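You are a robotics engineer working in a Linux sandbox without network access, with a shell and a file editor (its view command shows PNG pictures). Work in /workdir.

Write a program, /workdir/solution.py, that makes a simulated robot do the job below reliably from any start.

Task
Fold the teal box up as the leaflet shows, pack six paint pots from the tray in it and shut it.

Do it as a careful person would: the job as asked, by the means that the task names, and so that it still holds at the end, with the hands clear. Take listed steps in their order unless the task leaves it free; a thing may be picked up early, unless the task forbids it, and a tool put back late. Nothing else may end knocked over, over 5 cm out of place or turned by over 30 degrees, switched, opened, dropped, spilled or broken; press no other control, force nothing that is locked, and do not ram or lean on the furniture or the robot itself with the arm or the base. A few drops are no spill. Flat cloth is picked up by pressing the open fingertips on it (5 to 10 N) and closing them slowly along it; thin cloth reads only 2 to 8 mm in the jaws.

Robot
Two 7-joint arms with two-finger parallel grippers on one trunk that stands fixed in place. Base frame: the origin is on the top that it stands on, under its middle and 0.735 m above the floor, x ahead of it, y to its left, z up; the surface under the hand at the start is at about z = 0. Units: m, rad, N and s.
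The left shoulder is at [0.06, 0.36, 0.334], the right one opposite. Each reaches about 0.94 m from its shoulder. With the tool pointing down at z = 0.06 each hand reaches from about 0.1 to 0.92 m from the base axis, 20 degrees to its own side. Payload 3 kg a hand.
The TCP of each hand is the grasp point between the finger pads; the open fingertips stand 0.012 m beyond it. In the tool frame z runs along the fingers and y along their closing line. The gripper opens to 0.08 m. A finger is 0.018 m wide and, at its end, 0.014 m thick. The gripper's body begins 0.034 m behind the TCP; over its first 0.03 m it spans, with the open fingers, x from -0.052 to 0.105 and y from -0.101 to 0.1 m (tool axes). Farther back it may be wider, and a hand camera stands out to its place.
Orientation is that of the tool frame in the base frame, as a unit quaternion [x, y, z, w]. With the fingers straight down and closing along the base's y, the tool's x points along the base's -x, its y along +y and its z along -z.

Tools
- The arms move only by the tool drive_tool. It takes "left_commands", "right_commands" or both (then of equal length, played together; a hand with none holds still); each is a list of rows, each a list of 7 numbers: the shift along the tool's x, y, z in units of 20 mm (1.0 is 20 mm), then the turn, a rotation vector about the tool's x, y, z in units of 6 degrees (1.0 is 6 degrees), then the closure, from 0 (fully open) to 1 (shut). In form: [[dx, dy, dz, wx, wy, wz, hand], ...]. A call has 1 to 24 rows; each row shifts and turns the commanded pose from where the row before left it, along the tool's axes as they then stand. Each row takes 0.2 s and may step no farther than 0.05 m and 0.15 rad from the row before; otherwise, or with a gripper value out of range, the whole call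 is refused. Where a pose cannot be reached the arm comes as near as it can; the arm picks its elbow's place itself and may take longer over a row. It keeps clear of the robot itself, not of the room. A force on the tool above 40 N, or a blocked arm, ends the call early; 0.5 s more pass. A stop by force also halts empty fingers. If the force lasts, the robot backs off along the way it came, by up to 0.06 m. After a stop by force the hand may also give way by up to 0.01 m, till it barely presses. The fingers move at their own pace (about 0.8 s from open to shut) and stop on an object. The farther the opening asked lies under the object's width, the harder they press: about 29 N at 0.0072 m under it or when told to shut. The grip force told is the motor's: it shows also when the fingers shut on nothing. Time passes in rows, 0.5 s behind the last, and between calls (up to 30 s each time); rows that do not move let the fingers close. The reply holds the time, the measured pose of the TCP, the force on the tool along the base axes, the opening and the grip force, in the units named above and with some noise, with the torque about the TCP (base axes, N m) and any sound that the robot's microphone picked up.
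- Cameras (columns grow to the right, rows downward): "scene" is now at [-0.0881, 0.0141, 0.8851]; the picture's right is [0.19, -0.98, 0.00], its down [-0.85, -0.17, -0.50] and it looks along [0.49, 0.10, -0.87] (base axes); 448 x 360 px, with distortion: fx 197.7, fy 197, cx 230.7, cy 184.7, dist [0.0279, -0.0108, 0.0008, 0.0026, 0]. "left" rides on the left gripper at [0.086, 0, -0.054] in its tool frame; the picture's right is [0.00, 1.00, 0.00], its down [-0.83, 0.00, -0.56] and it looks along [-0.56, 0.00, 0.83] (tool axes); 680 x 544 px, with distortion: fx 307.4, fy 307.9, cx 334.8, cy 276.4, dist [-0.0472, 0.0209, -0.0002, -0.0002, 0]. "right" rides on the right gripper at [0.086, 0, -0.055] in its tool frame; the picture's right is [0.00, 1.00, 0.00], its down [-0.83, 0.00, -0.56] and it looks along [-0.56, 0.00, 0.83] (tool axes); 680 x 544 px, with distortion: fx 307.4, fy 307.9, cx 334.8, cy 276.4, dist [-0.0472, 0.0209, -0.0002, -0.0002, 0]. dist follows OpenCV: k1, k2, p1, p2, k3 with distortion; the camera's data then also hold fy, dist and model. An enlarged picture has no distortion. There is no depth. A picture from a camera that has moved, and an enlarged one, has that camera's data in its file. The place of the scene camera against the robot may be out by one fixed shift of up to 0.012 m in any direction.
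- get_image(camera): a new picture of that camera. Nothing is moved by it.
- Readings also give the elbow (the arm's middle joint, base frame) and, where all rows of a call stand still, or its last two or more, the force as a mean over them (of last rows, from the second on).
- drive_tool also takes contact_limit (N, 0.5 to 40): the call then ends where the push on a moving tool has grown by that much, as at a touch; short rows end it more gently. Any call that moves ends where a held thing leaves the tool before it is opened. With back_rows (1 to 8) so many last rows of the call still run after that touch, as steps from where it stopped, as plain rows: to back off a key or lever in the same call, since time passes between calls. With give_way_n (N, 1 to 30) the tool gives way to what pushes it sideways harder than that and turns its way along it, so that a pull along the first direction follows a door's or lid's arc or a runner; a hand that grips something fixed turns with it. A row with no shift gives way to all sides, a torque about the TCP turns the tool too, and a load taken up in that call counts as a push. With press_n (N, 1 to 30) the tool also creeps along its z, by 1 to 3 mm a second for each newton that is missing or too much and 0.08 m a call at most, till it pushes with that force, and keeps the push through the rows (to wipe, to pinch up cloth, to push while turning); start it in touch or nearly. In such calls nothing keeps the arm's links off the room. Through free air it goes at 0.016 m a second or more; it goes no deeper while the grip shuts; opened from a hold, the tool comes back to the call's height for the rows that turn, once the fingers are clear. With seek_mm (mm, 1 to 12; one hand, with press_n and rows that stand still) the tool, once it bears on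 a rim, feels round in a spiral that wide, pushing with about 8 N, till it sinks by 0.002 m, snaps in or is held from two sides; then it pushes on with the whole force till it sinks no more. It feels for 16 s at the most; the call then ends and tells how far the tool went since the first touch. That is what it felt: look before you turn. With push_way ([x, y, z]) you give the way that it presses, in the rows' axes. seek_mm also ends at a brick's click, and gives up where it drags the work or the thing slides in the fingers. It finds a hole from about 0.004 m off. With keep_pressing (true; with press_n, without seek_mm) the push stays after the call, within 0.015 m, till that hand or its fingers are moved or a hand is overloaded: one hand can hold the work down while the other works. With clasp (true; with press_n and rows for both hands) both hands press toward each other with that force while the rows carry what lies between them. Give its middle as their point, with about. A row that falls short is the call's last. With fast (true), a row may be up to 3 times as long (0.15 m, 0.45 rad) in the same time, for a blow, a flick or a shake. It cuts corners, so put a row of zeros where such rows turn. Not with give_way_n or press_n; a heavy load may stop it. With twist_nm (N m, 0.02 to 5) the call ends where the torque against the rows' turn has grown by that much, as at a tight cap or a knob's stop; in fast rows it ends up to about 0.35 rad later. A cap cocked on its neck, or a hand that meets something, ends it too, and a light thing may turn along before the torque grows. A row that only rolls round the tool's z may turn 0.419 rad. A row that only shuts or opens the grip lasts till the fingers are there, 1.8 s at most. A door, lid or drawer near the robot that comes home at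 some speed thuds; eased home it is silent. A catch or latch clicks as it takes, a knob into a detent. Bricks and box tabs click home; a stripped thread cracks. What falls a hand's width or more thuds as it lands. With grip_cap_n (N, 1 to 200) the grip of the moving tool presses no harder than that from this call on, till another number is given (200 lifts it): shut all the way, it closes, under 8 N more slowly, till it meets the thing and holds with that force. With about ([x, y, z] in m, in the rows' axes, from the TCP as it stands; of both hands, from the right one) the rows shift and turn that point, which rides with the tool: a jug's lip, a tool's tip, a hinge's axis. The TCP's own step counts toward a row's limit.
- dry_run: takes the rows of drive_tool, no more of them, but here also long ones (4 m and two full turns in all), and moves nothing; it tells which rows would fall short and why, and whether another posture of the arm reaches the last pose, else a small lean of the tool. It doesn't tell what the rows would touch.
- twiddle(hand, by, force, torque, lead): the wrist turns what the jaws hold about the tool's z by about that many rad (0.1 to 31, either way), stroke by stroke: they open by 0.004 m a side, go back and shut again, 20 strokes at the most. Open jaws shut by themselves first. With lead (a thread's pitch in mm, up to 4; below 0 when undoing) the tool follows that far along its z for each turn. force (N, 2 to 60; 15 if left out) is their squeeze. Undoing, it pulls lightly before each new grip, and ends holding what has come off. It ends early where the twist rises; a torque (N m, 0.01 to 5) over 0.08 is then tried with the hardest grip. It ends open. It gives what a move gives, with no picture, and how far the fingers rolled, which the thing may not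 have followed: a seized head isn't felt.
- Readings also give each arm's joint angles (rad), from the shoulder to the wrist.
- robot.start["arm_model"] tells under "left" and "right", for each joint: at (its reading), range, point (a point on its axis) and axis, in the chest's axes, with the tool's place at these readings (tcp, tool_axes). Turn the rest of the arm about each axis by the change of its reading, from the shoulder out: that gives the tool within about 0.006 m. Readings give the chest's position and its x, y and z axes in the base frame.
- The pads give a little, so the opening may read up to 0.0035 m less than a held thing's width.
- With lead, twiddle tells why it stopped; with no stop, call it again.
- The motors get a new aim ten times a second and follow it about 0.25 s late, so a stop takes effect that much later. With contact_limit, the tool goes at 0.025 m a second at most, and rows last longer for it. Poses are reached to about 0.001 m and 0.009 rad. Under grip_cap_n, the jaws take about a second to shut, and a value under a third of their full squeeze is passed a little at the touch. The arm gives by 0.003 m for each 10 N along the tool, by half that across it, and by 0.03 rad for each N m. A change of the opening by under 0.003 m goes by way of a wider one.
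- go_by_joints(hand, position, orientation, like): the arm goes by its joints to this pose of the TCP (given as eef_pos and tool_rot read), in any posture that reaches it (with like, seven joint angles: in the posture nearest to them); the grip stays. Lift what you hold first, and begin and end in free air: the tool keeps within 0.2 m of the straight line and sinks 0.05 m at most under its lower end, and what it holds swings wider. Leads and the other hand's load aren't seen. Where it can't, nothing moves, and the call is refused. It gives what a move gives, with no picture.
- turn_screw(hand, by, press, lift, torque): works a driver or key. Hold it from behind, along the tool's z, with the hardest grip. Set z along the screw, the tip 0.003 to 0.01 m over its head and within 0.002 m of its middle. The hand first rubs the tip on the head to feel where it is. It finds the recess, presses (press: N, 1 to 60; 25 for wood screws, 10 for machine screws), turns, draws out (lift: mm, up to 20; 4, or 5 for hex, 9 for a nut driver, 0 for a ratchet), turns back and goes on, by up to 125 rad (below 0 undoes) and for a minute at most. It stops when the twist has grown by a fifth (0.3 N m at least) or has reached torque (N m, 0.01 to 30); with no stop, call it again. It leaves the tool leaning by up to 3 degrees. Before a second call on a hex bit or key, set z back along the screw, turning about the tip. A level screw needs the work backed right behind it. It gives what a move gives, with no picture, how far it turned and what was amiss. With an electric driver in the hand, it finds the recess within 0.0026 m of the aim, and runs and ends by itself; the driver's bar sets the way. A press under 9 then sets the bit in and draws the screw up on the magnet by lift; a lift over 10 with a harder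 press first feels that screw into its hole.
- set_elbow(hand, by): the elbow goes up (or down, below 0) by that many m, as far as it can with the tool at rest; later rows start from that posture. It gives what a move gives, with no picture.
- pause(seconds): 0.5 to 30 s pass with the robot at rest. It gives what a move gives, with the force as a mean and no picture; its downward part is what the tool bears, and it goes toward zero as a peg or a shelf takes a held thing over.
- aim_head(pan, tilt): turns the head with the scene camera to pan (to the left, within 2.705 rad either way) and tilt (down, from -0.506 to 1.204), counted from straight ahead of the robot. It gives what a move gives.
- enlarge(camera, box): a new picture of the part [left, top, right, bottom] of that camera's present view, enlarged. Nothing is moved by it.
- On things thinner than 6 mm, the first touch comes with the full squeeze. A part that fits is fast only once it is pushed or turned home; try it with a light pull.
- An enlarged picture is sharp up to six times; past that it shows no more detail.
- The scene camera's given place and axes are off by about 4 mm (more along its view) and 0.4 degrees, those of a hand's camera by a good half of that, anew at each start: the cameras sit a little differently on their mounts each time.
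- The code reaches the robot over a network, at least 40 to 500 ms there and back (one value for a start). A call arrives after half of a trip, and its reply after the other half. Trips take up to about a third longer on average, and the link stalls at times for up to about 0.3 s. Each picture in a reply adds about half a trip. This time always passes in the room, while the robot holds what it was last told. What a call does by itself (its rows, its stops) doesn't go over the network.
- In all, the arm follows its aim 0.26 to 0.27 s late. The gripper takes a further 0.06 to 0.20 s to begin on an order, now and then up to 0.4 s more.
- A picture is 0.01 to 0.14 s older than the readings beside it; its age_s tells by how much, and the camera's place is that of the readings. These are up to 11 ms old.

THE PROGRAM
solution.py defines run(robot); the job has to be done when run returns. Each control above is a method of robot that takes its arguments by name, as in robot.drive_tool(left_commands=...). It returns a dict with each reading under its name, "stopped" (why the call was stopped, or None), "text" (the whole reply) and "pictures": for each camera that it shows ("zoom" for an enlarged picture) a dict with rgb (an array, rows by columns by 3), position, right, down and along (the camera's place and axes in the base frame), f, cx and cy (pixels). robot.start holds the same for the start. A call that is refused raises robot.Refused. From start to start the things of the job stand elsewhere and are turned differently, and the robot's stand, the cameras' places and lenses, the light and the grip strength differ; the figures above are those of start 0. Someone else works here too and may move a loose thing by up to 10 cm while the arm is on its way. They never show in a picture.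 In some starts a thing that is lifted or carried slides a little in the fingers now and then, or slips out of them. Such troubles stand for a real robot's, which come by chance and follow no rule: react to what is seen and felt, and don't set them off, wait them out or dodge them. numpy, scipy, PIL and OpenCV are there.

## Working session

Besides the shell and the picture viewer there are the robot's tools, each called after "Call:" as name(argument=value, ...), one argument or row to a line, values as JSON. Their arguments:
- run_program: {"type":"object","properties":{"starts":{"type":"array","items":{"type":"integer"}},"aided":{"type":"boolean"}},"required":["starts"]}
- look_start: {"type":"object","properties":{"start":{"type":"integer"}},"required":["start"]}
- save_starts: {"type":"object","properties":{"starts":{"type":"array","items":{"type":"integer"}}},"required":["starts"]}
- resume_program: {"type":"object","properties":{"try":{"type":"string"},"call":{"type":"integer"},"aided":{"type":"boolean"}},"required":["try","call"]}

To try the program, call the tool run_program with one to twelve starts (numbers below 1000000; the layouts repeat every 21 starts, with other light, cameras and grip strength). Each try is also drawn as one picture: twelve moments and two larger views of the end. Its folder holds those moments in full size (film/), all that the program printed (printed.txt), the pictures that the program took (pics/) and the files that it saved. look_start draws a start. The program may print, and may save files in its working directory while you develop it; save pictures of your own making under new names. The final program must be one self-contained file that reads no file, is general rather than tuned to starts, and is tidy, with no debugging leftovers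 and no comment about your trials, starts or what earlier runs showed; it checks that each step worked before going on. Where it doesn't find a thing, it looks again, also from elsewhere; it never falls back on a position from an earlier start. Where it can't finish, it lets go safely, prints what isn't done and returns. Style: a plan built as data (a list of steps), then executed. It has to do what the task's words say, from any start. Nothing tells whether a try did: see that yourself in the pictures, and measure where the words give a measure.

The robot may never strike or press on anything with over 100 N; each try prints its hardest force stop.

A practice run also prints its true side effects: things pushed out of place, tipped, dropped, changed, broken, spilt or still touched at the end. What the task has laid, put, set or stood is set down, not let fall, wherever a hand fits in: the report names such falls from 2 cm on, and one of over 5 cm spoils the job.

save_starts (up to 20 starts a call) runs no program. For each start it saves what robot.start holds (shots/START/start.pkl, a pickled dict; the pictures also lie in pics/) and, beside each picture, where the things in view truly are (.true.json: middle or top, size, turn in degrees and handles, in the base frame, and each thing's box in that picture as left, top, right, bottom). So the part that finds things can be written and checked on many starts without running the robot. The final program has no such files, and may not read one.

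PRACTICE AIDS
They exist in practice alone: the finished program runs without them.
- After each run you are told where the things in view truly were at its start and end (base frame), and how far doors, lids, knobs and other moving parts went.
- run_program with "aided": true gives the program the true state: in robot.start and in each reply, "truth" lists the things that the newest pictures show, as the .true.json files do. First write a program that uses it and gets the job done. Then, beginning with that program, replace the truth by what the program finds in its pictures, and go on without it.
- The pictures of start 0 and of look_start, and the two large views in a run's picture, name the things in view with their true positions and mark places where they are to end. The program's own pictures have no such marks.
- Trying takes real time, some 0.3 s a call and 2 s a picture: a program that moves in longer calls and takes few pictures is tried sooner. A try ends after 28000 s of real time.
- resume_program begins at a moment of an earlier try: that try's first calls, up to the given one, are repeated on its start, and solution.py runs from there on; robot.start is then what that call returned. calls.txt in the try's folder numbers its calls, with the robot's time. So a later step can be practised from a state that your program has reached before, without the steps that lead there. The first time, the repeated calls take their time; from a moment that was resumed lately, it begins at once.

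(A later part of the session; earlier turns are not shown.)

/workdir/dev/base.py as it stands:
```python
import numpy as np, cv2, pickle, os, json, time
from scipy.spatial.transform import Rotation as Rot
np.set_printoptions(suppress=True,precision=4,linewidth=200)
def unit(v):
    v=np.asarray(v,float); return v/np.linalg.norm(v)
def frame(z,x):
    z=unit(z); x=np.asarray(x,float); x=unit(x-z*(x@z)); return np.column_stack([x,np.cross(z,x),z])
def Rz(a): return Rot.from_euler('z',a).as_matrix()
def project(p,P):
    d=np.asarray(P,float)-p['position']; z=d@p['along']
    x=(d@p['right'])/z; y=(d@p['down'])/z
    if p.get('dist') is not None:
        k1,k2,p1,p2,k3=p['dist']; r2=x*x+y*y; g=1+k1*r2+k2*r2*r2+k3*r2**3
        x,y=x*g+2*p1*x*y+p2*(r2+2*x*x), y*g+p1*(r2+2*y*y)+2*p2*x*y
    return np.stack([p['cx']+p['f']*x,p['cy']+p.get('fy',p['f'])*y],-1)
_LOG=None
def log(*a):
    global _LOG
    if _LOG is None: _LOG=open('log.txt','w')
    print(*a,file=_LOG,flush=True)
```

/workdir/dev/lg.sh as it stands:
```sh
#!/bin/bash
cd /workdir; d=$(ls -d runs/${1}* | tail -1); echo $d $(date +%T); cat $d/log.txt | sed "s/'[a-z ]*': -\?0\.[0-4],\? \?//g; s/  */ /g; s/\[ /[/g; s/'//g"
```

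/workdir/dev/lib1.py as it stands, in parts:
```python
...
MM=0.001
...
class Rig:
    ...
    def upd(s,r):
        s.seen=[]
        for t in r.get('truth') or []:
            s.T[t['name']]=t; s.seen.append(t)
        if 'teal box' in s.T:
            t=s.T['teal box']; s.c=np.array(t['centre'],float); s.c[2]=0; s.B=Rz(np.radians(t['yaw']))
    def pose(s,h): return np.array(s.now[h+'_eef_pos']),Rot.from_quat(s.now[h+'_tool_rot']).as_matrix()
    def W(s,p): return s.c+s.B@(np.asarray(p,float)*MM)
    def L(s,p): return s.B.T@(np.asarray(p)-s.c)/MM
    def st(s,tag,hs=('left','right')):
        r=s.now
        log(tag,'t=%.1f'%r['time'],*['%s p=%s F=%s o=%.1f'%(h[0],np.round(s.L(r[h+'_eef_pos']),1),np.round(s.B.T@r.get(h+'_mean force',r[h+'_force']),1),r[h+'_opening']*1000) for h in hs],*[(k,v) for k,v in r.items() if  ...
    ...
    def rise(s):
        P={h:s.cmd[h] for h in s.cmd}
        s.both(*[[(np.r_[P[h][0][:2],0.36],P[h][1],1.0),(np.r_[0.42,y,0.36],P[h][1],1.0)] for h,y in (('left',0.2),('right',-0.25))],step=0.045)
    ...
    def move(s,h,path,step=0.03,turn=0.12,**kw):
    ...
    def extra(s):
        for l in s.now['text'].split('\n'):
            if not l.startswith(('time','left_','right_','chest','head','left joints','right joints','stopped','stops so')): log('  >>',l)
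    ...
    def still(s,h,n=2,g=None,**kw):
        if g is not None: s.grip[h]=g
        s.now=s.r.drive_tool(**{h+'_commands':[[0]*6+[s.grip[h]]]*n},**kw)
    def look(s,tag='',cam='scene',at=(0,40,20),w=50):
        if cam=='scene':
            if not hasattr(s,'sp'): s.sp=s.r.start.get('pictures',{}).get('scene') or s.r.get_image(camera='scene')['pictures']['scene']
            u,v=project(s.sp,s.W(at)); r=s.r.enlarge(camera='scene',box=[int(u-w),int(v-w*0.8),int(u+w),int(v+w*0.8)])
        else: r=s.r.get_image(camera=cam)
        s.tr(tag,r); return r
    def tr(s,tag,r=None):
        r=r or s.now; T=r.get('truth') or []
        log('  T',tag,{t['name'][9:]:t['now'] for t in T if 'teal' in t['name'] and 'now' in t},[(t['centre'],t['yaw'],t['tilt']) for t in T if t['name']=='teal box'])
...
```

View /workdir/my/m.jpg

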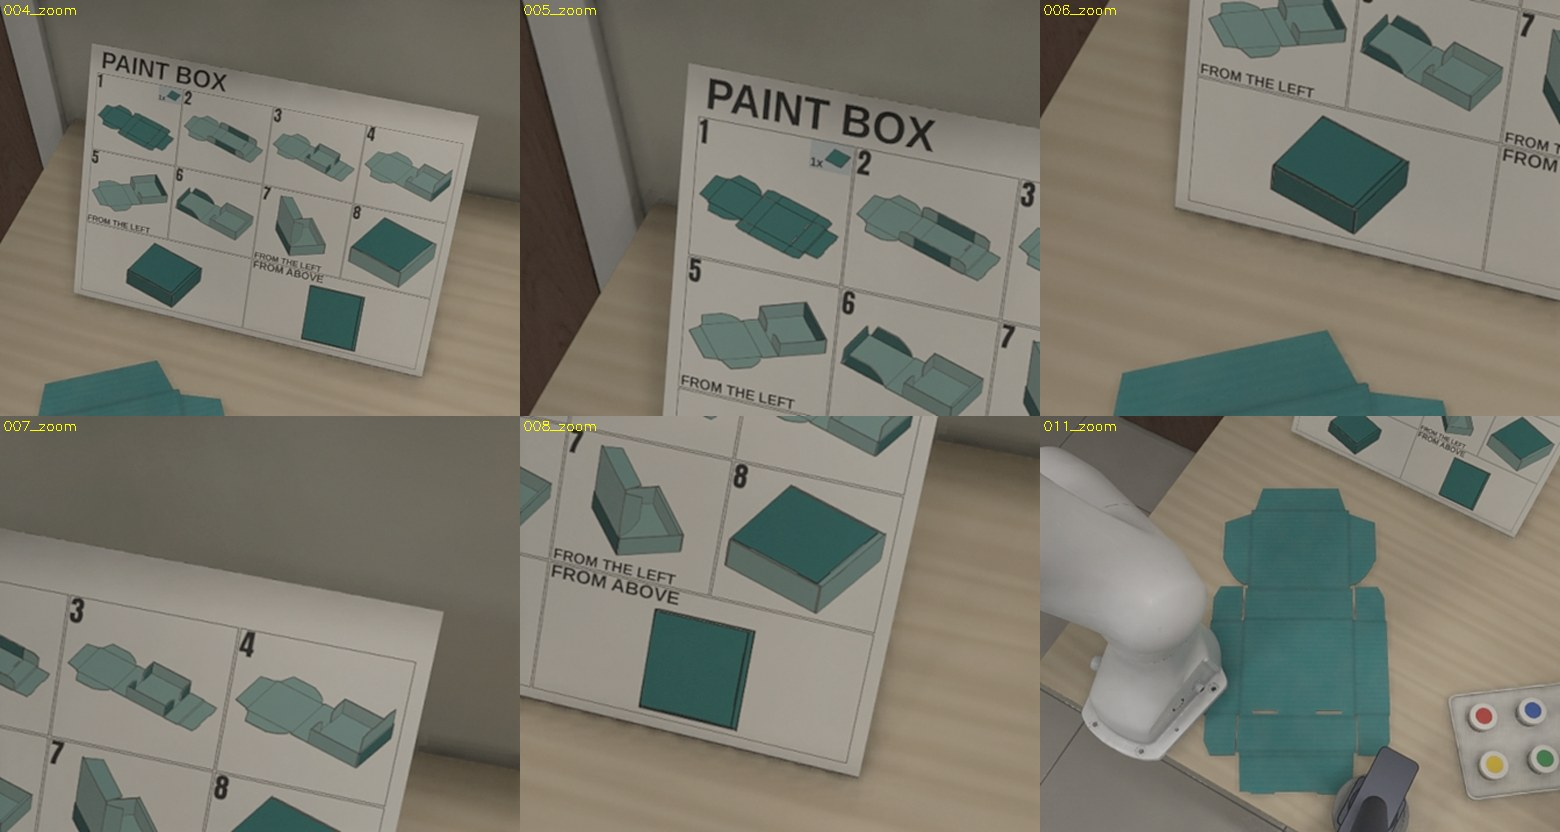

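View /workdir/my/a.jpg

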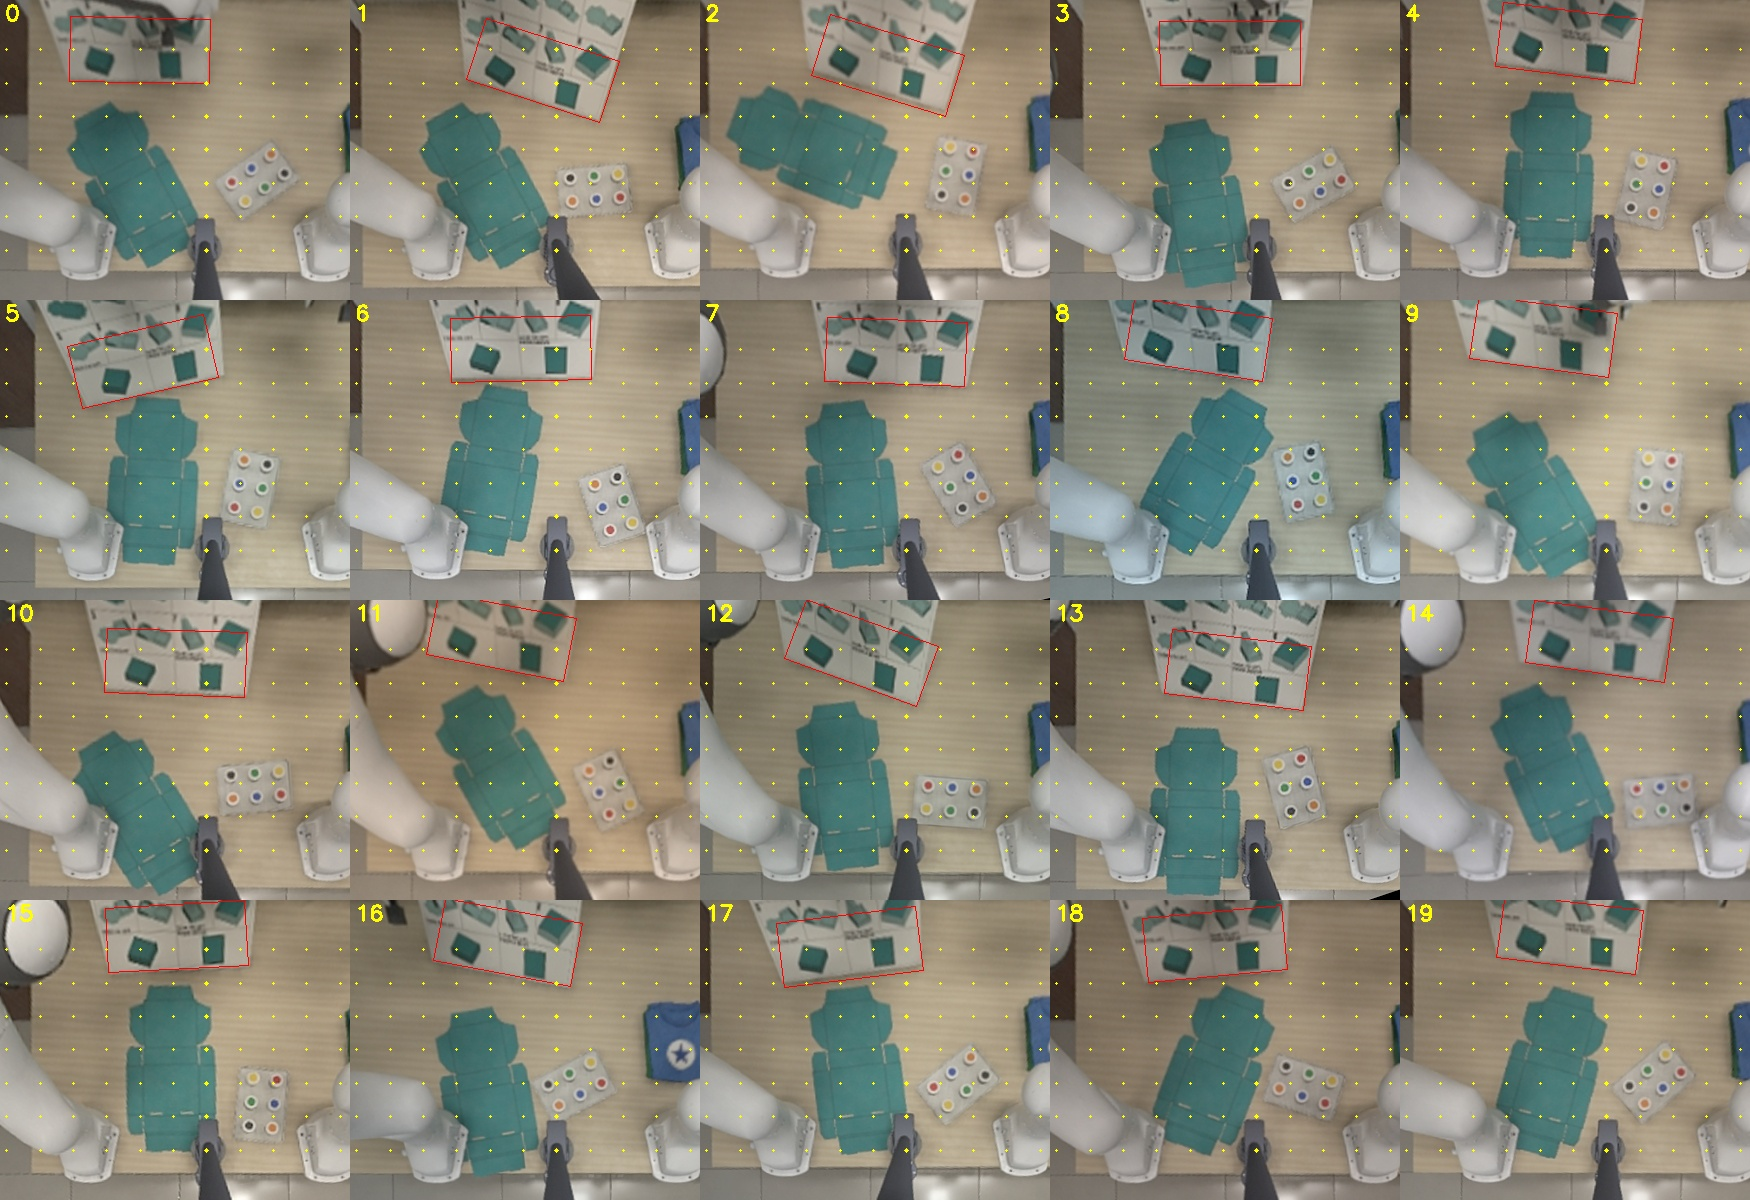

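```bash
cd /workdir && tail -5 runs/015_start14/calls.txt | cut -c1-200; head -3 runs/015_start14/calls.txt | cut -c1-200; dev/lg.sh 015 | tail -8; dev/lg.sh 015 | head -8
```

```text
63 142.6 s drive_tool
64 143.9 s drive_tool
65 144.1 s get_image
66 144.3 s enlarge
67 160.1 s pause
1 3.4 s drive_tool
2 6.3 s go_by_joints
3 8.8 s drive_tool
at 60 t=135.9 r p=[117.2 -44.9 44.4] F=[0. 0. -0.1] o=0.0
 T {right side: 58.6, left back ear: 1.0, } [([0.249, 0.132, 0.002], -58.0, 0)]
at 135 t=139.4 r p=[69.9 -45.1 39.8] F=[2.7 2. 2.2] o=0.0
 T {right side: 128.1, left back ear: 1.0, } [([0.249, 0.132, 0.002], -58.0, 0)]
at 70 t=142.6 r p=[112. -45.5 46.6] F=[0. -0.1 -0.1] o=0.3
 T {right side: 67.5, left back ear: 1.0, } [([0.249, 0.132, 0.002], -58.0, 0)]
 T b {left back ear: 1.0, right side: 67.5, } [([0.249, 0.132, 0.002], -58.0, 0)]
 T wait {left back ear: 1.0, right side: 67.5, } [([0.249, 0.132, 0.002], -58.0, 0)]
runs/015_start14 16:14:36
STOP stopped in row 12 (left hand): the force on the tool passed its limit at 45 N (the readings are from after the stop); the commanded pose is now the measured one
press t=106.1 l p=[-0.7 104.6 14.9] F=[-5.2 -1.7 25.7] o=0.0
low t=107.8 r p=[156.8 -43.9 15.4] F=[-0.6 -0.4 0.5] o=0.2
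lift t=110.5 r p=[133.4 -44.9 33. ] F=[9.1 -3.1 1.8] o=0.2
 T {right side: 33.7, } [([0.249, 0.132, 0.002], -58.0, 0)]
at 45 t=112.5 r p=[127.5 -44.2 37.2] F=[7.7 -1. 1.9] o=0.2
 T {right side: 43.3, } [([0.249, 0.132, 0.002], -58.0, 0)]
```

```bash
cd /workdir && cat > dev/e8.py <<'EOF'
def main(robot):
    g=Rig(robot); g.upd(robot.get_image(camera='scene')); W=g.W; B=g.B
    g.st('start')
    g.cmd['left']=(W([0,105,8.3]),g.cmd['left'][1])
    RR=B@frame([0,0,-1],[1,0,0]); Y=-45
    def tip(x,z): return (W([x,Y,z])-RR@np.array([-6.5,0,12.3])*MM,RR)
    def arc(a,r,off=1.6):
        t=np.radians(a); return tip(84+r*np.cos(t)+off*np.sin(t),1.6+r*np.sin(t)-off*np.cos(t))
    g.move('right',[tip(150,50),arc(45,41)])
    for a in (150,160,168,175):
        g.move('right',[arc(b,39) for b in np.r_[np.arange(60,a,10),a,a,a]],step=0.008); g.st('at %d'%a,['right']); g.tr('')
        g.move('right',[arc(b,39) for b in np.r_[np.arange(a-15,60,-15),60,60,60]],step=0.012); g.tr('rest')
    g.move('right',[arc(45,41),tip(140,70)]); g.look('b',at=(60,0,0),w=38)
    # front right ear
    RE=B@frame([0,0,-1],[0,-1,0]); o=56; gr=1-o/80; z=12.3+7
    log(robot.dry_run(right_commands=[[0,0,0,0,0,15,1]])['text'])
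    g.move('right',[(W([150,-115,80]),RE,gr),(W([150,-113,z]),RE,gr)])
    def A(th,r=40):
        t=np.radians(th); u=np.array([-np.sin(t),-np.cos(t)]); n=np.array([-np.cos(t),np.sin(t)])
        h=(18 if th<90 else 7)*abs(np.cos(t))+9*np.sin(t)
        c=np.array([84,-73.2])+r*u-(h+1.6)*n
        return (W([c[0]+7+o/2,c[1],z]),RE,gr)
    for ths in ((0,10,20,30),(45,60),(75,90),(105,120,130)):
        g.move('right',[A(t) for t in ths]+[A(ths[-1])]*2,step=0.008); g.st('ear %d'%ths[-1],['right']); g.tr('')
    g.move('right',[(W([79.7,-42,z]),RE,gr)],step=0.008); g.tr('')
    g.move('right',[(W([79.7,-42,z]),RE,1-11.7/80)]*3); g.st('pinch',['right']); g.look('b',at=(60,0,0),w=38)
    g.move('right',[(W([79.7,-42,z]),RE,gr)]); g.move('right',[A(t) for t in (130,115,100,85,70)],step=0.012)
    g.move('right',[(g.cmd['right'][0]+[0,0,0.07],RE)]); g.look('b',at=(60,0,0),w=38); g.look(cam='right')
EOF
cat dev/base.py dev/lib1.py dev/e8.py > solution.py
```

```text
(no output)
```

Call:
resume_program(
  try="015_start14",
  call=64,
  aided=true,
)

```text
start 14: the program ran to its end; ended at 149 s after 3 calls; force stops 1, the hardest at 45 N; side effects: paint box back is still touched; paint box right side is still touched; picture: runs/017_start14/film.png
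truly, at the start (base frame, m): teal box middle [0.185, 0.128, 0.002], turned -68.0 degrees; paint pot middle [0.113, -0.247, 0.018], turned -165.0 degrees; teal box inside top [0.187, 0.129, 0.003], turned -68.0 degrees; paint pot middle [0.169, -0.102, 0.018], turned 165.0 degrees; paint pot middle [0.181, -0.241, 0.018], turned -179.0 degrees; paint pot middle [0.101, -0.108, 0.018], turned 179.0 degrees; paint pot middle [0.107, -0.178, 0.018], turned 167.0 degrees; paint pot middle [0.175, -0.171, 0.018], turned -167.0 degrees; box leaflet middle [0.628, 0.021, 0.133], turned -98.0 degrees; teal box right lid wing middle [0.41, 0.113, 0.002], turned to 0.0 degrees (shut 90.0, open 0.0); teal box right back ear middle [0.321, 0.065, 0.002], turned to 0.0 degrees (shut 90.0, open 0.0); teal box lid flap middle [0.455, 0.239, 0.002], turned to 0.0 degrees (shut 90.0, open 0.0); teal box lid middle [0.369, 0.204, 0.002], turned to 0.0 degrees (shut 90.0, open 0.0); teal box right side middle [0.227, 0.027, 0.002], turned to -0.0 degrees (shut 90.0, open 0.0)
truly, at the end (base frame, m): teal box middle [0.249, 0.132, 0.002], turned -58.0 degrees; paint pot middle [0.113, -0.247, 0.018], turned -165.0 degrees; teal box inside top [0.25, 0.133, 0.003], turned -58.0 degrees; paint pot middle [0.169, -0.102, 0.018], turned 165.0 degrees; paint pot middle [0.181, -0.241, 0.018], turned -179.0 degrees; paint pot middle [0.101, -0.108, 0.018], turned 179.0 degrees; paint pot middle [0.107, -0.178, 0.018], turned 167.0 degrees; paint pot middle [0.175, -0.171, 0.018], turned -167.0 degrees; teal box back wall middle [0.336, 0.186, 0.001], turned to -0.0 degrees (shut 90.0, open 0.0); teal box right side middle [0.284, 0.076, 0.021], turned to 132.3 degrees (shut 90.0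, open 0.0); teal box right front ear middle [0.197, 0.021, 0.02], turned to 0.1 degrees (shut 90.0, open 0.0); teal box right back ear middle [0.37, 0.129, 0.02], turned to 0.2 degrees (shut 90.0, open 0.0); teal box lid middle [0.418, 0.237, 0.002], turned to 0.3 degrees (shut 90.0, open 0.0); teal box front wall middle [0.162, 0.078, 0.002], turned to -0.0 degrees (shut 90.0, open 0.0); teal box left back ear middle [0.277, 0.279, 0.002], turned to 1.0 degrees (shut 90.0, open 0.0); teal box wall top middle [0.137, 0.063, 0.002], turned to -0.0 degrees (shut 90.0, open 0.0)
truly, parts that move: teal box right lid wing turns from 90 (shut) to 0 (open) degrees: 0 at the start, 0 to 0.2 on the way, 0.2 at the end; teal box right back ear turns from 90 (shut) to 0 (open) degrees: 0 at the start, 0 to 0.2 on the way, 0.2 at the end; teal box lid flap turns from 90 (shut) to 0 (open) degrees: 0 at the start, 0 to 0 on the way, 0 at the end; teal box lid turns from 90 (shut) to 0 (open) degrees: 0 at the start, -0.1 to 0.3 on the way, 0.3 at the end; teal box right side turns from 90 (shut) to 0 (open) degrees: -0 at the start, -0 to 132.3 on the way, 132.3 at the end; teal box back wall turns from 90 (shut) to 0 (open) degrees: 0.1 at the start, 0 to 0.3 on the way, -0 at the end; teal box right front ear turns from 90 (shut) to 0 (open) degrees: 0.2 at the start, 0.1 to 0.2 on the way, 0.1 at the end; teal box left back ear turns from 90 (shut) to 0 (open) degrees: 0.2 at the start, 0.2 to 1 on the way, 1 at the end
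```

```bash
cd /workdir && dev/lg.sh
```

```text
runs/017_start14 16:16:43
start t=143.9 l p=[-1. 104.8 15. ] F=[-8. 0.5 26.6] o=0.0 r p=[186.8 -40.9 66.9] F=[-0.1 -0.6 0.1] o=0.0
 >> right hand out of reach, approached as far as the arm can: row 10 (row 10: the arm would meet the other arm; short by 0.005 m and 0.0 rad)
SHORT right 0.013 t=148.6 l p=[-1. 104.7 15. ] F=[-7.4 -0.3 26.2] o=0.0 r p=[66.2 -42.6 44.5] F=[3.6 -0.3 2.4] o=0.0
[0.005, 0.712, 0.981, 2.419, -1.164, 0.635, -0.188]
Traceback (most recent call last):
 File "solution.py", line 109, in run
 try: main(robot)
 ~~~~^^^^^^^
 File "solution.py", line 121, in main
 g.move(right,[arc(b,39) for b in np.r_[np.arange(60,a,10),a,a,a]],step=0.008); g.st(at %d%a,[right]); g.tr()
 ~~~~~~^^^^^^^^^^^^^^^^^^^^^^^^^^^^^^^^^^^^^^^^^^^^^^^^^^^^^^^^^^^^^^^^^^^^^^^^^
 File "solution.py", line 73, in move
 if e>0.012: s.st(SHORT %s %.3f%(h,e)); log(s.now[h+_joint angles]); assert 0
 ^
AssertionError
```

```bash
cd /workdir && python3 - <<'EOF'
s=open('dev/e8.py').read()
s=s.replace("""    g.cmd['left']=(W([0,105,8.3]),g.cmd['left'][1])
""","""    RL=B@frame([0,0,-1],[-1,0,0]); g.cmd['left']=(W([0,105,8.3]),RL)
    g.move('left',[(W([0,105,25]),RL),(W([-30,112,25]),RL),(W([-30,112,18]),RL)],step=0.01)
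    g.still('left',5,press_n=18,keep_pressing=True); g.extra(); g.st('kp'); log(g.now['stopped'])
""")
open('dev/e8.py','w').write(s)
EOF
cat dev/base.py dev/lib1.py dev/e8.py > solution.py
```

```text
(no output)
```

Call:
resume_program(
  try="015_start14",
  call=64,
  aided=true,
)

```text
start 14: the program ran to its end; ended at 197 s after 29 calls; force stops 1, the hardest at 48 N; side effects: paint box is still touched; paint box back is still touched; picture: runs/018_start14/film.png
truly, at the start (base frame, m): teal box middle [0.185, 0.128, 0.002], turned -68.0 degrees; paint pot middle [0.113, -0.247, 0.018], turned -165.0 degrees; teal box inside top [0.187, 0.129, 0.003], turned -68.0 degrees; paint pot middle [0.169, -0.102, 0.018], turned 165.0 degrees; paint pot middle [0.181, -0.241, 0.018], turned -179.0 degrees; paint pot middle [0.101, -0.108, 0.018], turned 179.0 degrees; paint pot middle [0.107, -0.178, 0.018], turned 167.0 degrees; paint pot middle [0.175, -0.171, 0.018], turned -167.0 degrees; box leaflet middle [0.628, 0.021, 0.133], turned -98.0 degrees; teal box right lid wing middle [0.41, 0.113, 0.002], turned to 0.0 degrees (shut 90.0, open 0.0); teal box right back ear middle [0.321, 0.065, 0.002], turned to 0.0 degrees (shut 90.0, open 0.0); teal box lid flap middle [0.455, 0.239, 0.002], turned to 0.0 degrees (shut 90.0, open 0.0); teal box lid middle [0.369, 0.204, 0.002], turned to 0.0 degrees (shut 90.0, open 0.0); teal box right side middle [0.227, 0.027, 0.002], turned to -0.0 degrees (shut 90.0, open 0.0)
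truly, at the end (base frame, m): teal box middle [0.258, 0.203, 0.002], turned -63.0 degrees; paint pot middle [0.113, -0.247, 0.018], turned -165.0 degrees; teal box inside top [0.26, 0.203, 0.003], turned -63.0 degrees; paint pot middle [0.169, -0.102, 0.018], turned 165.0 degrees; paint pot middle [0.181, -0.241, 0.018], turned -179.0 degrees; paint pot middle [0.101, -0.108, 0.018], turned 179.0 degrees; paint pot middle [0.107, -0.178, 0.018], turned 167.0 degrees; paint pot middle [0.175, -0.171, 0.018], turned -167.0 degrees; teal box back wall middle [0.349, 0.249, 0.002], turned to 0.0 degrees (shut 90.0, open 0.0); teal box right back ear middle [0.39, 0.169, 0.026], turned to -4.5 degrees (shut 90.0, open 0.0); teal box right side middle [0.298, 0.124, 0.027], turned to 81.3 degrees (shut 90.0, open 0.0); teal box right front ear middle [0.208, 0.077, 0.027], turned to -2.2 degrees (shut 90.0, open 0.0); teal box left back ear middle [0.299, 0.346, 0.002], turned to 0.9 degrees (shut 90.0, open 0.0); teal box lid middle [0.436, 0.293, 0.002], turned to -0.0 degrees (shut 90.0, open 0.0); teal box left side middle [0.209, 0.3, 0.002], turned to 0.1 degrees (shut 90.0, open 0.0); teal box right lid wing middle [0.484, 0.207, 0.002], turned to 0.1 degrees (shut 90.0, open 0.0)
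truly, parts that move: teal box right lid wing turns from 90 (shut) to 0 (open) degrees: 0 at the start, 0 to 0.2 on the way, 0.1 at the end; teal box right back ear turns from 90 (shut) to 0 (open) degrees: 0 at the start, -15.2 to 0.2 on the way, -4.5 at the end; teal box lid flap turns from 90 (shut) to 0 (open) degrees: 0 at the start, 0 to 0 on the way, 0 at the end; teal box lid turns from 90 (shut) to 0 (open) degrees: 0 at the start, 0 to 0.3 on the way, -0 at the end; teal box right side turns from 90 (shut) to 0 (open) degrees: -0 at the start, -0 to 144.9 on the way, 81.3 at the end; teal box back wall turns from 90 (shut) to 0 (open) degrees: -0 at the start, -0 to -0 on the way, 0 at the end; teal box left back ear turns from 90 (shut) to 0 (open) degrees: 1 at the start, 0.9 to 1 on the way, 0.9 at the end; teal box right front ear turns from 90 (shut) to 0 (open) degrees: 0.1 at the start, -15 to 0.1 on the way, -2.2 at the end
```

```bash
cd /workdir && dev/lg.sh
```

```text
runs/018_start14 16:18:53
start t=143.9 l p=[-1. 104.8 15. ] F=[-8. 0.5 26.6] o=0.0 r p=[186.8 -40.9 66.9] F=[-0.1 -0.6 0.1] o=0.0
kp t=148.1 l p=[-30.5 110.6 15. ] F=[-3.1 -0.5 17. ] o=0.0 r p=[186.7 -40.9 66.8] F=[-0.1 -0.2 0.1] o=0.0
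None
at 150 t=153.1 r p=[59.4 -43.4 39.7] F=[11.5 -1.3 17.1] o=0.0
 T {right side: 142.3, right front ear: -9.0, left back ear: 1.0, right back ear: -9.6, } [([0.248, 0.133, 0.002], -59.0, 0)]
 T rest {right side: 75.2, right front ear: -0.5, left back ear: 1.0, } [([0.248, 0.133, 0.002], -59.0, 0)]
at 160 t=158.7 r p=[57.9 -43.4 37.6] F=[18.5 -5.9 28.7] o=0.0
 T {right side: 144.9, right front ear: -13.5, left back ear: 1.0, right back ear: -14.1, } [([0.247, 0.134, 0.002], -59.0, 0)]
 T rest {right side: 79.9, right front ear: -4.2, left back ear: 1.0, right back ear: -4.3, } [([0.247, 0.134, 0.002], -59.0, 0)]
STOP stopped in row 13 (right hand): the force on the tool passed its limit at 48 N (the readings are from after the stop); the commanded pose is now the measured one
at 168 t=164.4 r p=[56.6 -42.7 37.6] F=[0.8 1.7 9.1] o=0.0
 T {right side: 143.2, right front ear: -15.0, left back ear: 1.0, right back ear: -15.2, } [([0.247, 0.136, 0.002], -60.0, 0)]
 T rest {right side: 81.3, right front ear: -4.5, left back ear: 1.0, right back ear: -4.5, } [([0.246, 0.138, 0.002], -60.0, 0)]
at 175 t=170.8 r p=[55. -46. 18.9] F=[0.5 0.2 -0. ] o=0.0
 T {right side: 90.6, right front ear: -4.5, right back ear: -4.5, left back ear: 1.0, } [([0.235, 0.167, 0.002], -66.0, 0)]
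 T rest {right side: 81.3, right back ear: -4.5, right front ear: -4.5, left back ear: 1.0, } [([0.234, 0.168, 0.002], -66.0, 0)]
 T b {right back ear: -4.5, left back ear: 1.0, right side: 81.3, right front ear: -4.4, } [([0.234, 0.168, 0.002], -66.0, 0)]
every row is in reach
ear 30 t=181.9 r p=[121.5 -119.3 18.6] F=[0.1 0.3 -0. ] o=55.3
 T {right front ear: -4.4, right back ear: -4.5, left back ear: 1.0, right side: 81.3, } [([0.234, 0.168, 0.002], -66.0, 0)]
ear 60 t=183.8 r p=[96.5 -109.7 19. ] F=[-0.3 0. -0.1] o=55.3
 T {right front ear: -4.4, right back ear: -4.5, left back ear: 1.0, right side: 81.3, } [([0.234, 0.168, 0.002], -66.0, 0)]
ear 90 t=185.7 r p=[81.7 -83.6 19.3] F=[-0.1 -0.5 -0.1] o=55.5
 T {right front ear: -2.2, right back ear: -4.5, right side: 86.8, left back ear: 0.9, } [([0.236, 0.178, 0.002], -68.0, 0)]
ear 130 t=187.8 r p=[83. -57.3 19. ] F=[0.5 0. 0.6] o=55.5
 T {right front ear: -2.2, right back ear: -4.5, right side: 87.6, left back ear: 0.9, } [([0.253, 0.192, 0.002], -64.0, 0)]
 T {right front ear: -2.2, right back ear: -4.5, right side: 88.9, left back ear: 0.9, } [([0.261, 0.201, 0.002], -62.0, 0)]
pinch t=190.7 r p=[82.6 -42.6 19.8] F=[-0.1 0.2 -0.1] o=12.0
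 T b {right front ear: -2.2, right back ear: -4.5, right side: 81.3, left back ear: 0.9, } [([0.261, 0.201, 0.002], -62.0, 0)]
 T b {right back ear: -4.5, right side: 81.3, right front ear: -2.2, left back ear: 0.9, } [([0.258, 0.203, 0.002], -63.0, 0)]
 T {right back ear: -4.5, right side: 81.3, right front ear: -2.2, left back ear: 0.9, } [([0.258, 0.203, 0.002], -63.0, 0)]
```

```bash
cd /workdir && dev/lg.sh 015 | sed 's/left back ear: 1.0,//; s/\[(\[0.249.*//' | paste - - | cut -c1-150
```

```text
runs/015_start14 16:21:19	STOP stopped in row 12 (left hand): the force on the tool passed its limit at 45 N (the readings are from after the stop); t
press t=106.1 l p=[-0.7 104.6 14.9] F=[-5.2 -1.7 25.7] o=0.0	low t=107.8 r p=[156.8 -43.9 15.4] F=[-0.6 -0.4 0.5] o=0.2
lift t=110.5 r p=[133.4 -44.9 33. ] F=[9.1 -3.1 1.8] o=0.2	 T {right side: 33.7, } 
at 45 t=112.5 r p=[127.5 -44.2 37.2] F=[7.7 -1. 1.9] o=0.2	 T {right side: 43.3, } 
at 15 t=114.8 r p=[137.1 -44.6 18.5] F=[3.9 -0.1 0.5] o=0.2	 T {right side: 20.7, } 
at 60 t=117.5 r p=[117.8 -44.5 43.5] F=[3.3 0.8 -0.6] o=0.3	 T {right side: 56.5, } 
at 25 t=120.4 r p=[133.5 -44.7 24.7] F=[1.7 0.2 0.3] o=0.2	 T {right side: 29.4, } 
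at 75 t=123.1 r p=[108.5 -44. 48.5] F=[3.2 1.6 -0.9] o=0.2	 T {right side: 68.5, } 
at 90 t=125.0 r p=[98.1 -44.2 50.6] F=[3.5 1.2 -0.1] o=0.1	 T {right side: 82.6, } 
at 40 t=127.8 r p=[128. -45.2 34.1] F=[0.2 0.2 -0.3] o=0.1	 T {right side: 41.5, left back ear: 0.6, } 
at 105 t=130.8 r p=[87.9 -44.2 49.4] F=[4. 0.7 -0.7] o=0.2	 T {right side: 96.9, left back ear: 0.6, } 
at 120 t=132.8 r p=[77.6 -45.1 45.7] F=[2.7 1.8 2.8] o=0.0	 T {right side: 113.2, left back ear: 0.6, } 
at 60 t=135.9 r p=[117.2 -44.9 44.4] F=[0. 0. -0.1] o=0.0	 T {right side: 58.6,  } 
at 135 t=139.4 r p=[69.9 -45.1 39.8] F=[2.7 2. 2.2] o=0.0	 T {right side: 128.1,  } 
at 70 t=142.6 r p=[112. -45.5 46.6] F=[0. -0.1 -0.1] o=0.3	 T {right side: 67.5,  } 
 T b { right side: 67.5, } 	 T wait { right side: 67.5, } 
```

```bash
cd /workdir && python3 - <<'EOF'
s=open('dev/e8.py').read()
a=s.index("    for a in (150,160"); b=s.index("    g.move('right',[arc(45,41),tip(140,70)])")
s=s[:a]+"""    for a,wait in ((130,0),(130,0),(130,0),(130,15),(130,0),(146,10)):
        g.move('right',[arc(b,39) for b in np.r_[np.arange(60,a,12),a,a,a]],step=0.012)
        if wait: g.now=robot.pause(seconds=wait)
        g.st('at %d %d'%(a,wait),['right']); g.tr('')
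        g.move('right',[arc(b,39) for b in np.r_[np.arange(a-15,60,-15),60,60]],step=0.012); g.tr('rest')
"""+s[b:]
open('dev/e8.py','w').write(s)
EOF
cat dev/base.py dev/lib1.py dev/e8.py > solution.py
```

```text
(no output)
```

Call:
resume_program(
  try="015_start14",
  call=64,
  aided=true,
)

```text
start 14: the program ran to its end; ended at 226 s after 35 calls; force stops 1, the hardest at 40 N; side effects: paint box is still touched; picture: runs/019_start14/film.png
truly, at the start (base frame, m): teal box middle [0.185, 0.128, 0.002], turned -68.0 degrees; paint pot middle [0.113, -0.247, 0.018], turned -165.0 degrees; teal box inside top [0.187, 0.129, 0.003], turned -68.0 degrees; paint pot middle [0.169, -0.102, 0.018], turned 165.0 degrees; paint pot middle [0.181, -0.241, 0.018], turned -179.0 degrees; paint pot middle [0.101, -0.108, 0.018], turned 179.0 degrees; paint pot middle [0.107, -0.178, 0.018], turned 167.0 degrees; paint pot middle [0.175, -0.171, 0.018], turned -167.0 degrees; box leaflet middle [0.628, 0.021, 0.133], turned -98.0 degrees; teal box right lid wing middle [0.41, 0.113, 0.002], turned to 0.0 degrees (shut 90.0, open 0.0); teal box right back ear middle [0.321, 0.065, 0.002], turned to 0.0 degrees (shut 90.0, open 0.0); teal box lid flap middle [0.455, 0.239, 0.002], turned to 0.0 degrees (shut 90.0, open 0.0); teal box lid middle [0.369, 0.204, 0.002], turned to 0.0 degrees (shut 90.0, open 0.0); teal box right side middle [0.227, 0.027, 0.002], turned to -0.0 degrees (shut 90.0, open 0.0)
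truly, at the end (base frame, m): teal box middle [0.267, 0.203, 0.002], turned -66.0 degrees; paint pot middle [0.113, -0.247, 0.018], turned -165.0 degrees; teal box inside top [0.268, 0.203, 0.003], turned -66.0 degrees; paint pot middle [0.169, -0.102, 0.018], turned 165.0 degrees; paint pot middle [0.181, -0.241, 0.018], turned -179.0 degrees; paint pot middle [0.101, -0.108, 0.018], turned 179.0 degrees; paint pot middle [0.107, -0.178, 0.018], turned 167.0 degrees; paint pot middle [0.175, -0.171, 0.018], turned -167.0 degrees; teal box back wall middle [0.36, 0.245, 0.002], turned to 0.0 degrees (shut 90.0, open 0.0); teal box right back ear middle [0.395, 0.166, 0.027], turned to -0.8 degrees (shut 90.0, open 0.0); teal box right side middle [0.302, 0.124, 0.027], turned to 85.2 degrees (shut 90.0, open 0.0); teal box right front ear middle [0.207, 0.087, 0.027], turned to 10.5 degrees (shut 90.0, open 0.0); teal box left back ear middle [0.315, 0.344, 0.002], turned to 1.1 degrees (shut 90.0, open 0.0); teal box lid middle [0.448, 0.285, 0.002], turned to 0.0 degrees (shut 90.0, open 0.0); teal box left side middle [0.222, 0.303, 0.002], turned to 0.2 degrees (shut 90.0, open 0.0); teal box right lid wing middle [0.492, 0.196, 0.002], turned to 0.4 degrees (shut 90.0, open 0.0)
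truly, parts that move: teal box right lid wing turns from 90 (shut) to 0 (open) degrees: 0 at the start, 0 to 0.4 on the way, 0.4 at the end; teal box right back ear turns from 90 (shut) to 0 (open) degrees: 0 at the start, -14.2 to 0.2 on the way, -0.8 at the end; teal box lid flap turns from 90 (shut) to 0 (open) degrees: 0 at the start, 0 to 0 on the way, 0 at the end; teal box lid turns from 90 (shut) to 0 (open) degrees: 0 at the start, 0 to 0.5 on the way, 0 at the end; teal box right side turns from 90 (shut) to 0 (open) degrees: -0 at the start, -0 to 142.9 on the way, 85.2 at the end; teal box back wall turns from 90 (shut) to 0 (open) degrees: -0 at the start, -0 to 1.7 on the way, 0 at the end; teal box left back ear turns from 90 (shut) to 0 (open) degrees: 1 at the start, 0.9 to 1.7 on the way, 1.1 at the end; teal box right front ear turns from 90 (shut) to 0 (open) degrees: 0.1 at the start, -14 to 22.1 on the way, 10.5 at the end
```

```bash
cd /workdir && dev/lg.sh | sed 's/left back ear: [01].[09],//'
```

```text
runs/019_start14 16:25:37
start t=143.9 l p=[-1. 104.8 15. ] F=[-8. 0.5 26.6] o=0.0 r p=[186.8 -40.9 66.9] F=[-0.1 -0.6 0.1] o=0.0
kp t=148.1 l p=[-30.8 110.4 14.9] F=[-3.5 -2.1 16.8] o=0.0 r p=[186.7 -40.9 66.8] F=[-0.1 -0.2 0.1] o=0.0
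None
at 130 0 t=152.3 r p=[67.2 -43.5 45.4] F=[2.3 0.7 1.1] o=0.0
 T {right side: 130.9,  } [([0.248, 0.132, 0.002], -58.0, 0)]
 T rest {right side: 71.1,  } [([0.248, 0.132, 0.002], -58.0, 0)]
at 130 0 t=156.7 r p=[66.4 -42.9 45.8] F=[2.5 -0.3 0.8] o=0.0
 T {right side: 131.3,  } [([0.248, 0.132, 0.002], -58.0, 0)]
 T rest {right side: 73.2,  } [([0.248, 0.132, 0.002], -58.0, 0)]
at 130 0 t=161.1 r p=[67. -43.5 44.3] F=[2.4 0.3 1.1] o=0.0
 T {right side: 131.7,  } [([0.248, 0.132, 0.002], -58.0, 0)]
 T rest {right side: 74.9,  } [([0.248, 0.132, 0.002], -58.0, 0)]
at 130 15 t=181.3 r p=[67.3 -43.8 45.4] F=[1.7 0.3 1.6] o=0.0
 T {right side: 130.6,  } [([0.248, 0.132, 0.002], -58.0, 0)]
 T rest {right side: 77.0,  } [([0.248, 0.132, 0.002], -58.0, 0)]
at 130 0 t=185.7 r p=[67.2 -43.5 44.9] F=[2. 0.6 0.9] o=0.0
 T {right side: 131.2,  } [([0.248, 0.132, 0.002], -58.0, 0)]
 T rest {right side: 77.3,  } [([0.248, 0.132, 0.002], -58.0, 0)]
at 146 10 t=201.2 r p=[58.9 -43.5 39. ] F=[5.1 1. 6.1] o=0.0
 T {right side: 142.9, right front ear: -14.0,  right back ear: -14.2, } [([0.248, 0.133, 0.002], -59.0, 0)]
 T rest {right side: 85.1, right front ear: -0.5,  } [([0.248, 0.133, 0.002], -59.0, 0)]
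 T b { right side: 85.1, right front ear: -0.5, } [([0.248, 0.133, 0.002], -59.0, 0)]
every row is in reach
ear 30 t=211.7 r p=[117.1 -117.2 19.1] F=[1.4 -0.6 0.4] o=55.3
 T {back wall: 0.5, right front ear: 12.3,  front wall: -1.9, } [([0.248, 0.133, 0.002], -59.0, 1)]
ear 60 t=213.7 r p=[95.6 -113.4 19.5] F=[9.9 -16.4 7.9] o=54.3
 T {back wall: 1.7, right front ear: 22.1, left back ear: 1.7, lid: 0.5, right back ear: -0.6, front wall: -7.7, wall top: 4.8, right side: 111.6} [([0.247, 0.14, 0.004], -62.0, 2)]
STOP stopped in row 4 (left hand): the force on the tool passed its limit at 40 N (the readings are from after the stop); the commanded pose is now the measured one
ear 90 t=215.2 r p=[83.9 -100.4 20.8] F=[0. -0.1 -0.8] o=55.5
 T {right front ear: 11.3, left back ear: 1.2, right back ear: -0.8, right side: 91.3, } [([0.25, 0.169, 0.002], -67.0, 0)]
ear 130 t=217.7 r p=[79.9 -57.7 18.4] F=[0.2 -0. 0.1] o=55.5
 T {right front ear: 10.6, right back ear: -0.8, right side: 88.4, left back ear: 1.2, } [([0.258, 0.192, 0.002], -67.0, 0)]
 T {right front ear: 10.6, right back ear: -0.8, right side: 88.2, left back ear: 1.1, } [([0.267, 0.202, 0.002], -65.0, 0)]
pinch t=220.5 r p=[79.3 -42.2 19.4] F=[-0. 0. -0.1] o=11.1
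 T b {right front ear: 10.5, right back ear: -0.8, right side: 85.2, left back ear: 1.1, } [([0.267, 0.202, 0.002], -65.0, 0)]
 T b {right back ear: -0.8, right side: 85.2, right front ear: 10.5, left back ear: 1.1, } [([0.267, 0.203, 0.002], -66.0, 0)]
 T {right back ear: -0.8, right side: 85.2, right front ear: 10.5, left back ear: 1.1, } [([0.267, 0.203, 0.002], -66.0, 0)]
```

```bash
cd /workdir
cat > dev/e9.py <<'EOF'
def main(robot):
    g=Rig(robot); g.rise()
    h='right'
    def drag(tag,spot,xdir,moves,n,gr=0.0):
        g.upd(robot.get_image(camera='scene')); W=g.W; B=g.B.copy(); c0=g.c.copy()
        R=B@frame([0,0,-1],xdir)
        g.move(h,[(np.r_[g.cmd[h][0][:2],max(0.05,g.cmd[h][0][2])],g.cmd[h][1],gr),(W([*spot,max(50,g.cmd[h][0][2]*600)]),R,gr),(W([*spot,24]),R),(W([*spot,18]),R),(W([*spot,18]),R)],step=0.04)
        g.still(h,3,press_n=n); g.st(tag+' down',[h])
        for d,a in moves:
            g.cmd[h]=g.pose(h); p,R=g.cmd[h]
            g.move(h,[(p+B@np.r_[d,0]*MM,Rz(np.radians(a))@R)],step=0.006,turn=0.04,press_n=n); g.st(' drag %s %s'%(d,a),[h]); log('   M',g.now[h+'_moment'])
            g.upd(robot.get_image(camera='scene')); p,R=g.pose(h)
            log('   rel',np.round(g.L(p),1),np.round(np.degrees(np.arctan2(*(g.B.T@R)[1::-1,0])),1),g.c,g.T['teal box']['yaw'],'teal box' in [t['name'] for t in g.seen])
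        g.cmd[h]=g.pose(h); g.move(h,[(g.cmd[h][0]+[0,0,0.03],g.cmd[h][1])])
    drag('edge',(72,102),[1,0,0],[((0,40),0),((0,0),20),((30,-30),-20)],6)
    drag('lid',(0,200),[1,0,0],[((-60,0),17),((60,0),-17)],6)
    drag('flap',(0,292),[0,-1,0],[((-70,0),14),((0,0),-14)],6)
EOF
cat dev/base.py dev/lib1.py dev/e9.py > solution.py
```

```text
(no output)
```

Call:
run_program(
  starts=[11],
  aided=true,
)

```text
start 11: the program ran to its end; ended at 44 s after 28 calls; force stops 0; side effects: none; picture: runs/020_start11/film.png
truly, at the start (base frame, m): teal box middle [0.196, 0.149, 0.002], turned -61.0 degrees; paint pot middle [0.165, -0.119, 0.018], turned -57.0 degrees; teal box inside top [0.197, 0.15, 0.003], turned -61.0 degrees; paint pot middle [0.257, -0.151, 0.018], turned -55.0 degrees; paint pot middle [0.101, -0.149, 0.018], turned -85.0 degrees; paint pot middle [0.13, -0.21, 0.018], turned -71.0 degrees; paint pot middle [0.193, -0.181, 0.018], turned -83.0 degrees; paint pot middle [0.228, -0.09, 0.018], turned -69.0 degrees; folded blue t-shirt middle [0.326, -0.467, 0.031], turned -89.0 degrees; folded green t-shirt middle [0.328, -0.463, 0.01], turned -91.0 degrees; box leaflet middle [0.641, 0.166, 0.133], turned -101.0 degrees; teal box right lid wing middle [0.421, 0.161, 0.002], turned to 0.0 degrees (shut 90.0, open 0.0); teal box right back ear middle [0.338, 0.103, 0.002], turned to 0.0 degrees (shut 90.0, open 0.0)
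truly, at the end (base frame, m): teal box middle [0.203, 0.162, 0.002], turned -55.0 degrees; paint pot middle [0.165, -0.119, 0.018], turned -57.0 degrees; teal box inside top [0.204, 0.163, 0.003], turned -55.0 degrees; paint pot middle [0.257, -0.151, 0.018], turned -55.0 degrees; paint pot middle [0.101, -0.149, 0.018], turned -85.0 degrees; paint pot middle [0.13, -0.21, 0.018], turned -71.0 degrees; paint pot middle [0.193, -0.181, 0.018], turned -83.0 degrees; paint pot middle [0.228, -0.09, 0.018], turned -69.0 degrees; teal box lid flap middle [0.441, 0.33, 0.002], turned to -0.0 degrees (shut 90.0, open 0.0); teal box lid middle [0.365, 0.277, 0.002], turned to 0.0 degrees (shut 90.0, open 0.0); teal box left lid wing middle [0.311, 0.36, 0.002], turned to 0.2 degrees (shut 90.0, open 0.0); teal box right lid wing middle [0.425, 0.198, 0.002], turned to 0.2 degrees (shut 90.0, open 0.0); teal box back wall middle [0.286, 0.221, 0.002], turned to -0.0 degrees (shut 90.0, open 0.0); teal box left back ear middle [0.223, 0.31, 0.002], turned to 0.0 degrees (shut 90.0, open 0.0); teal box right back ear middle [0.349, 0.131, 0.002], turned to 0.1 degrees (shut 90.0, open 0.0); box leaflet middle [0.641, 0.166, 0.133], turned -101.0 degrees
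truly, parts that move: teal box right lid wing turns from 90 (shut) to 0 (open) degrees: 0 at the start, 0 to 0.2 on the way, 0.2 at the end; teal box right back ear turns from 90 (shut) to 0 (open) degrees: 0 at the start, 0 to 0.1 on the way, 0.1 at the end; teal box lid turns from 90 (shut) to 0 (open) degrees: 0 at the start, 0 to 0 on the way, 0 at the end; teal box lid flap turns from 90 (shut) to 0 (open) degrees: 0 at the start, 0 to 0.3 on the way, -0 at the end; teal box back wall turns from 90 (shut) to 0 (open) degrees: -0 at the start, -0 to -0 on the way, -0 at the end; teal box left lid wing turns from 90 (shut) to 0 (open) degrees: 0 at the start, 0 to 0.2 on the way, 0.2 at the end; teal box right side turns from 90 (shut) to 0 (open) degrees: -0 at the start, -0 to 0.1 on the way, 0.1 at the end; teal box left back ear turns from 90 (shut) to 0 (open) degrees: 0 at the start, 0 to 0 on the way, 0 at the end
```

```bash
cd /workdir && dev/lg.sh
```

```text
runs/020_start11 16:30:33
edge down t=12.6 r p=[70.8 101.6 15. ] F=[1.7 -1.6 5.7] o=79.6
 drag (0, 40) 0 t=14.7 r p=[70.9 141. 15.3] F=[0.2 -1.9 3.7] o=79.6
 M [-0.05, 0.1, -0.03]
 rel [72. 123.2 15.3] -1.0 [0.211 0.156 0. ] -60.0 True
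 drag (0, 0) 20 t=17.4 r p=[71.8 123.9 15.2] F=[-0.7 -1.2 6.5] o=79.3
 M [-0.07, 0.0, -0.18]
 rel [71. 122.9 15.2] 12.8 [0.213 0.141 0. ] -54.0 True
 drag (30, -30) -20 t=20.1 r p=[96.7 89.6 15.4] F=[-1.5 1.7 5.2] o=79.2
 M [0.02, 0.05, -0.04]
 rel [81.6 110.3 15.4] 2.1 [0.207 0.138 0. ] -63.0 True
lid down t=25.0 r p=[0.1 200.3 15.3] F=[0.7 -0.3 5.2] o=79.5
 drag (-60, 0) 17 t=27.6 r p=[-59.6 199.2 15.4] F=[1.8 0.4 5.9] o=79.4
 M [0.02, -0.06, -0.05]
 rel [-18.8 200.1 15.4] 10.0 [0.202 0.154 0. ] -56.0 True
 drag (60, 0) -17 t=30.5 r p=[39.8 192.9 15.2] F=[-2.1 0.3 5.9] o=79.5
 M [0.04, 0.02, 0.02]
 rel [6. 196.4 15.2] -1.1 [0.208 0.142 0. ] -62.0 True
flap down t=37.2 r p=[-0.2 292.2 15.2] F=[0.1 -1.8 4.6] o=79.3
 drag (-70, 0) 14 t=40.3 r p=[-69.8 292.5 15.2] F=[1.6 0.6 6. ] o=79.5
 M [-0.02, 0.0, -0.06]
 rel [-14.4 293.2 15.2] -85.1 [0.208 0.153 0. ] -53.0 True
 drag (0, 0) -14 t=42.6 r p=[-15.1 293.2 15.1] F=[-1.5 2.4 6.4] o=79.5
 M [-0.07, -0.01, 0.07]
 rel [-15.1 291.4 15.1] -96.8 [0.203 0.162 0. ] -55.0 True
```

```bash
cd /workdir && cat > dev/e9.py <<'EOF'
def main(robot):
    g=Rig(robot); h='right'
    g.upd(robot.get_image(camera='scene')); B=g.B.copy(); sg=1
    p,R=g.pose(h); R=B@frame([0,0,-1],[1,0,0]); z0=p[2]
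    for mode,n,step in (('p',3,0.0015),('p',3,0.01),('p',14,0.0015),('p',14,0.005),('p',14,0.015),('r',14,0.0015),('r',14,0.005),('r',5,0.0015),('r',5,0.005),('r',22,0.004)):
        g.still(h,2,press_n=n,keep_pressing=True)
        g.cmd[h]=g.pose(h); p,R=g.cmd[h]; l0=g.L(p)
        if mode=='p': g.move(h,[(p+B@np.r_[0,30*sg,0]*MM,R)],step=step,press_n=n)
        else: g.move(h,[(p+B@np.r_[0,30*sg,0]*MM,R)],step=step)
        g.st('%s %d %.0f'%(mode,n,step*5000),[h]); sg=-sg
        g.upd(robot.get_image(camera='scene')); log('   slip',np.round(g.L(g.pose(h)[0])-l0,1),g.T['teal box']['yaw'])
EOF
cat dev/base.py dev/lib1.py dev/e9.py > solution.py; sed -n 10,18p runs/020*/calls.txt
```

```text
10 20.1 s drive_tool
11 20.2 s get_image
12 21.2 s drive_tool
13 21.3 s get_image
14 23.7 s drive_tool
15 25.0 s drive_tool
16 27.6 s drive_tool
17 27.8 s get_image
18 30.5 s drive_tool
```

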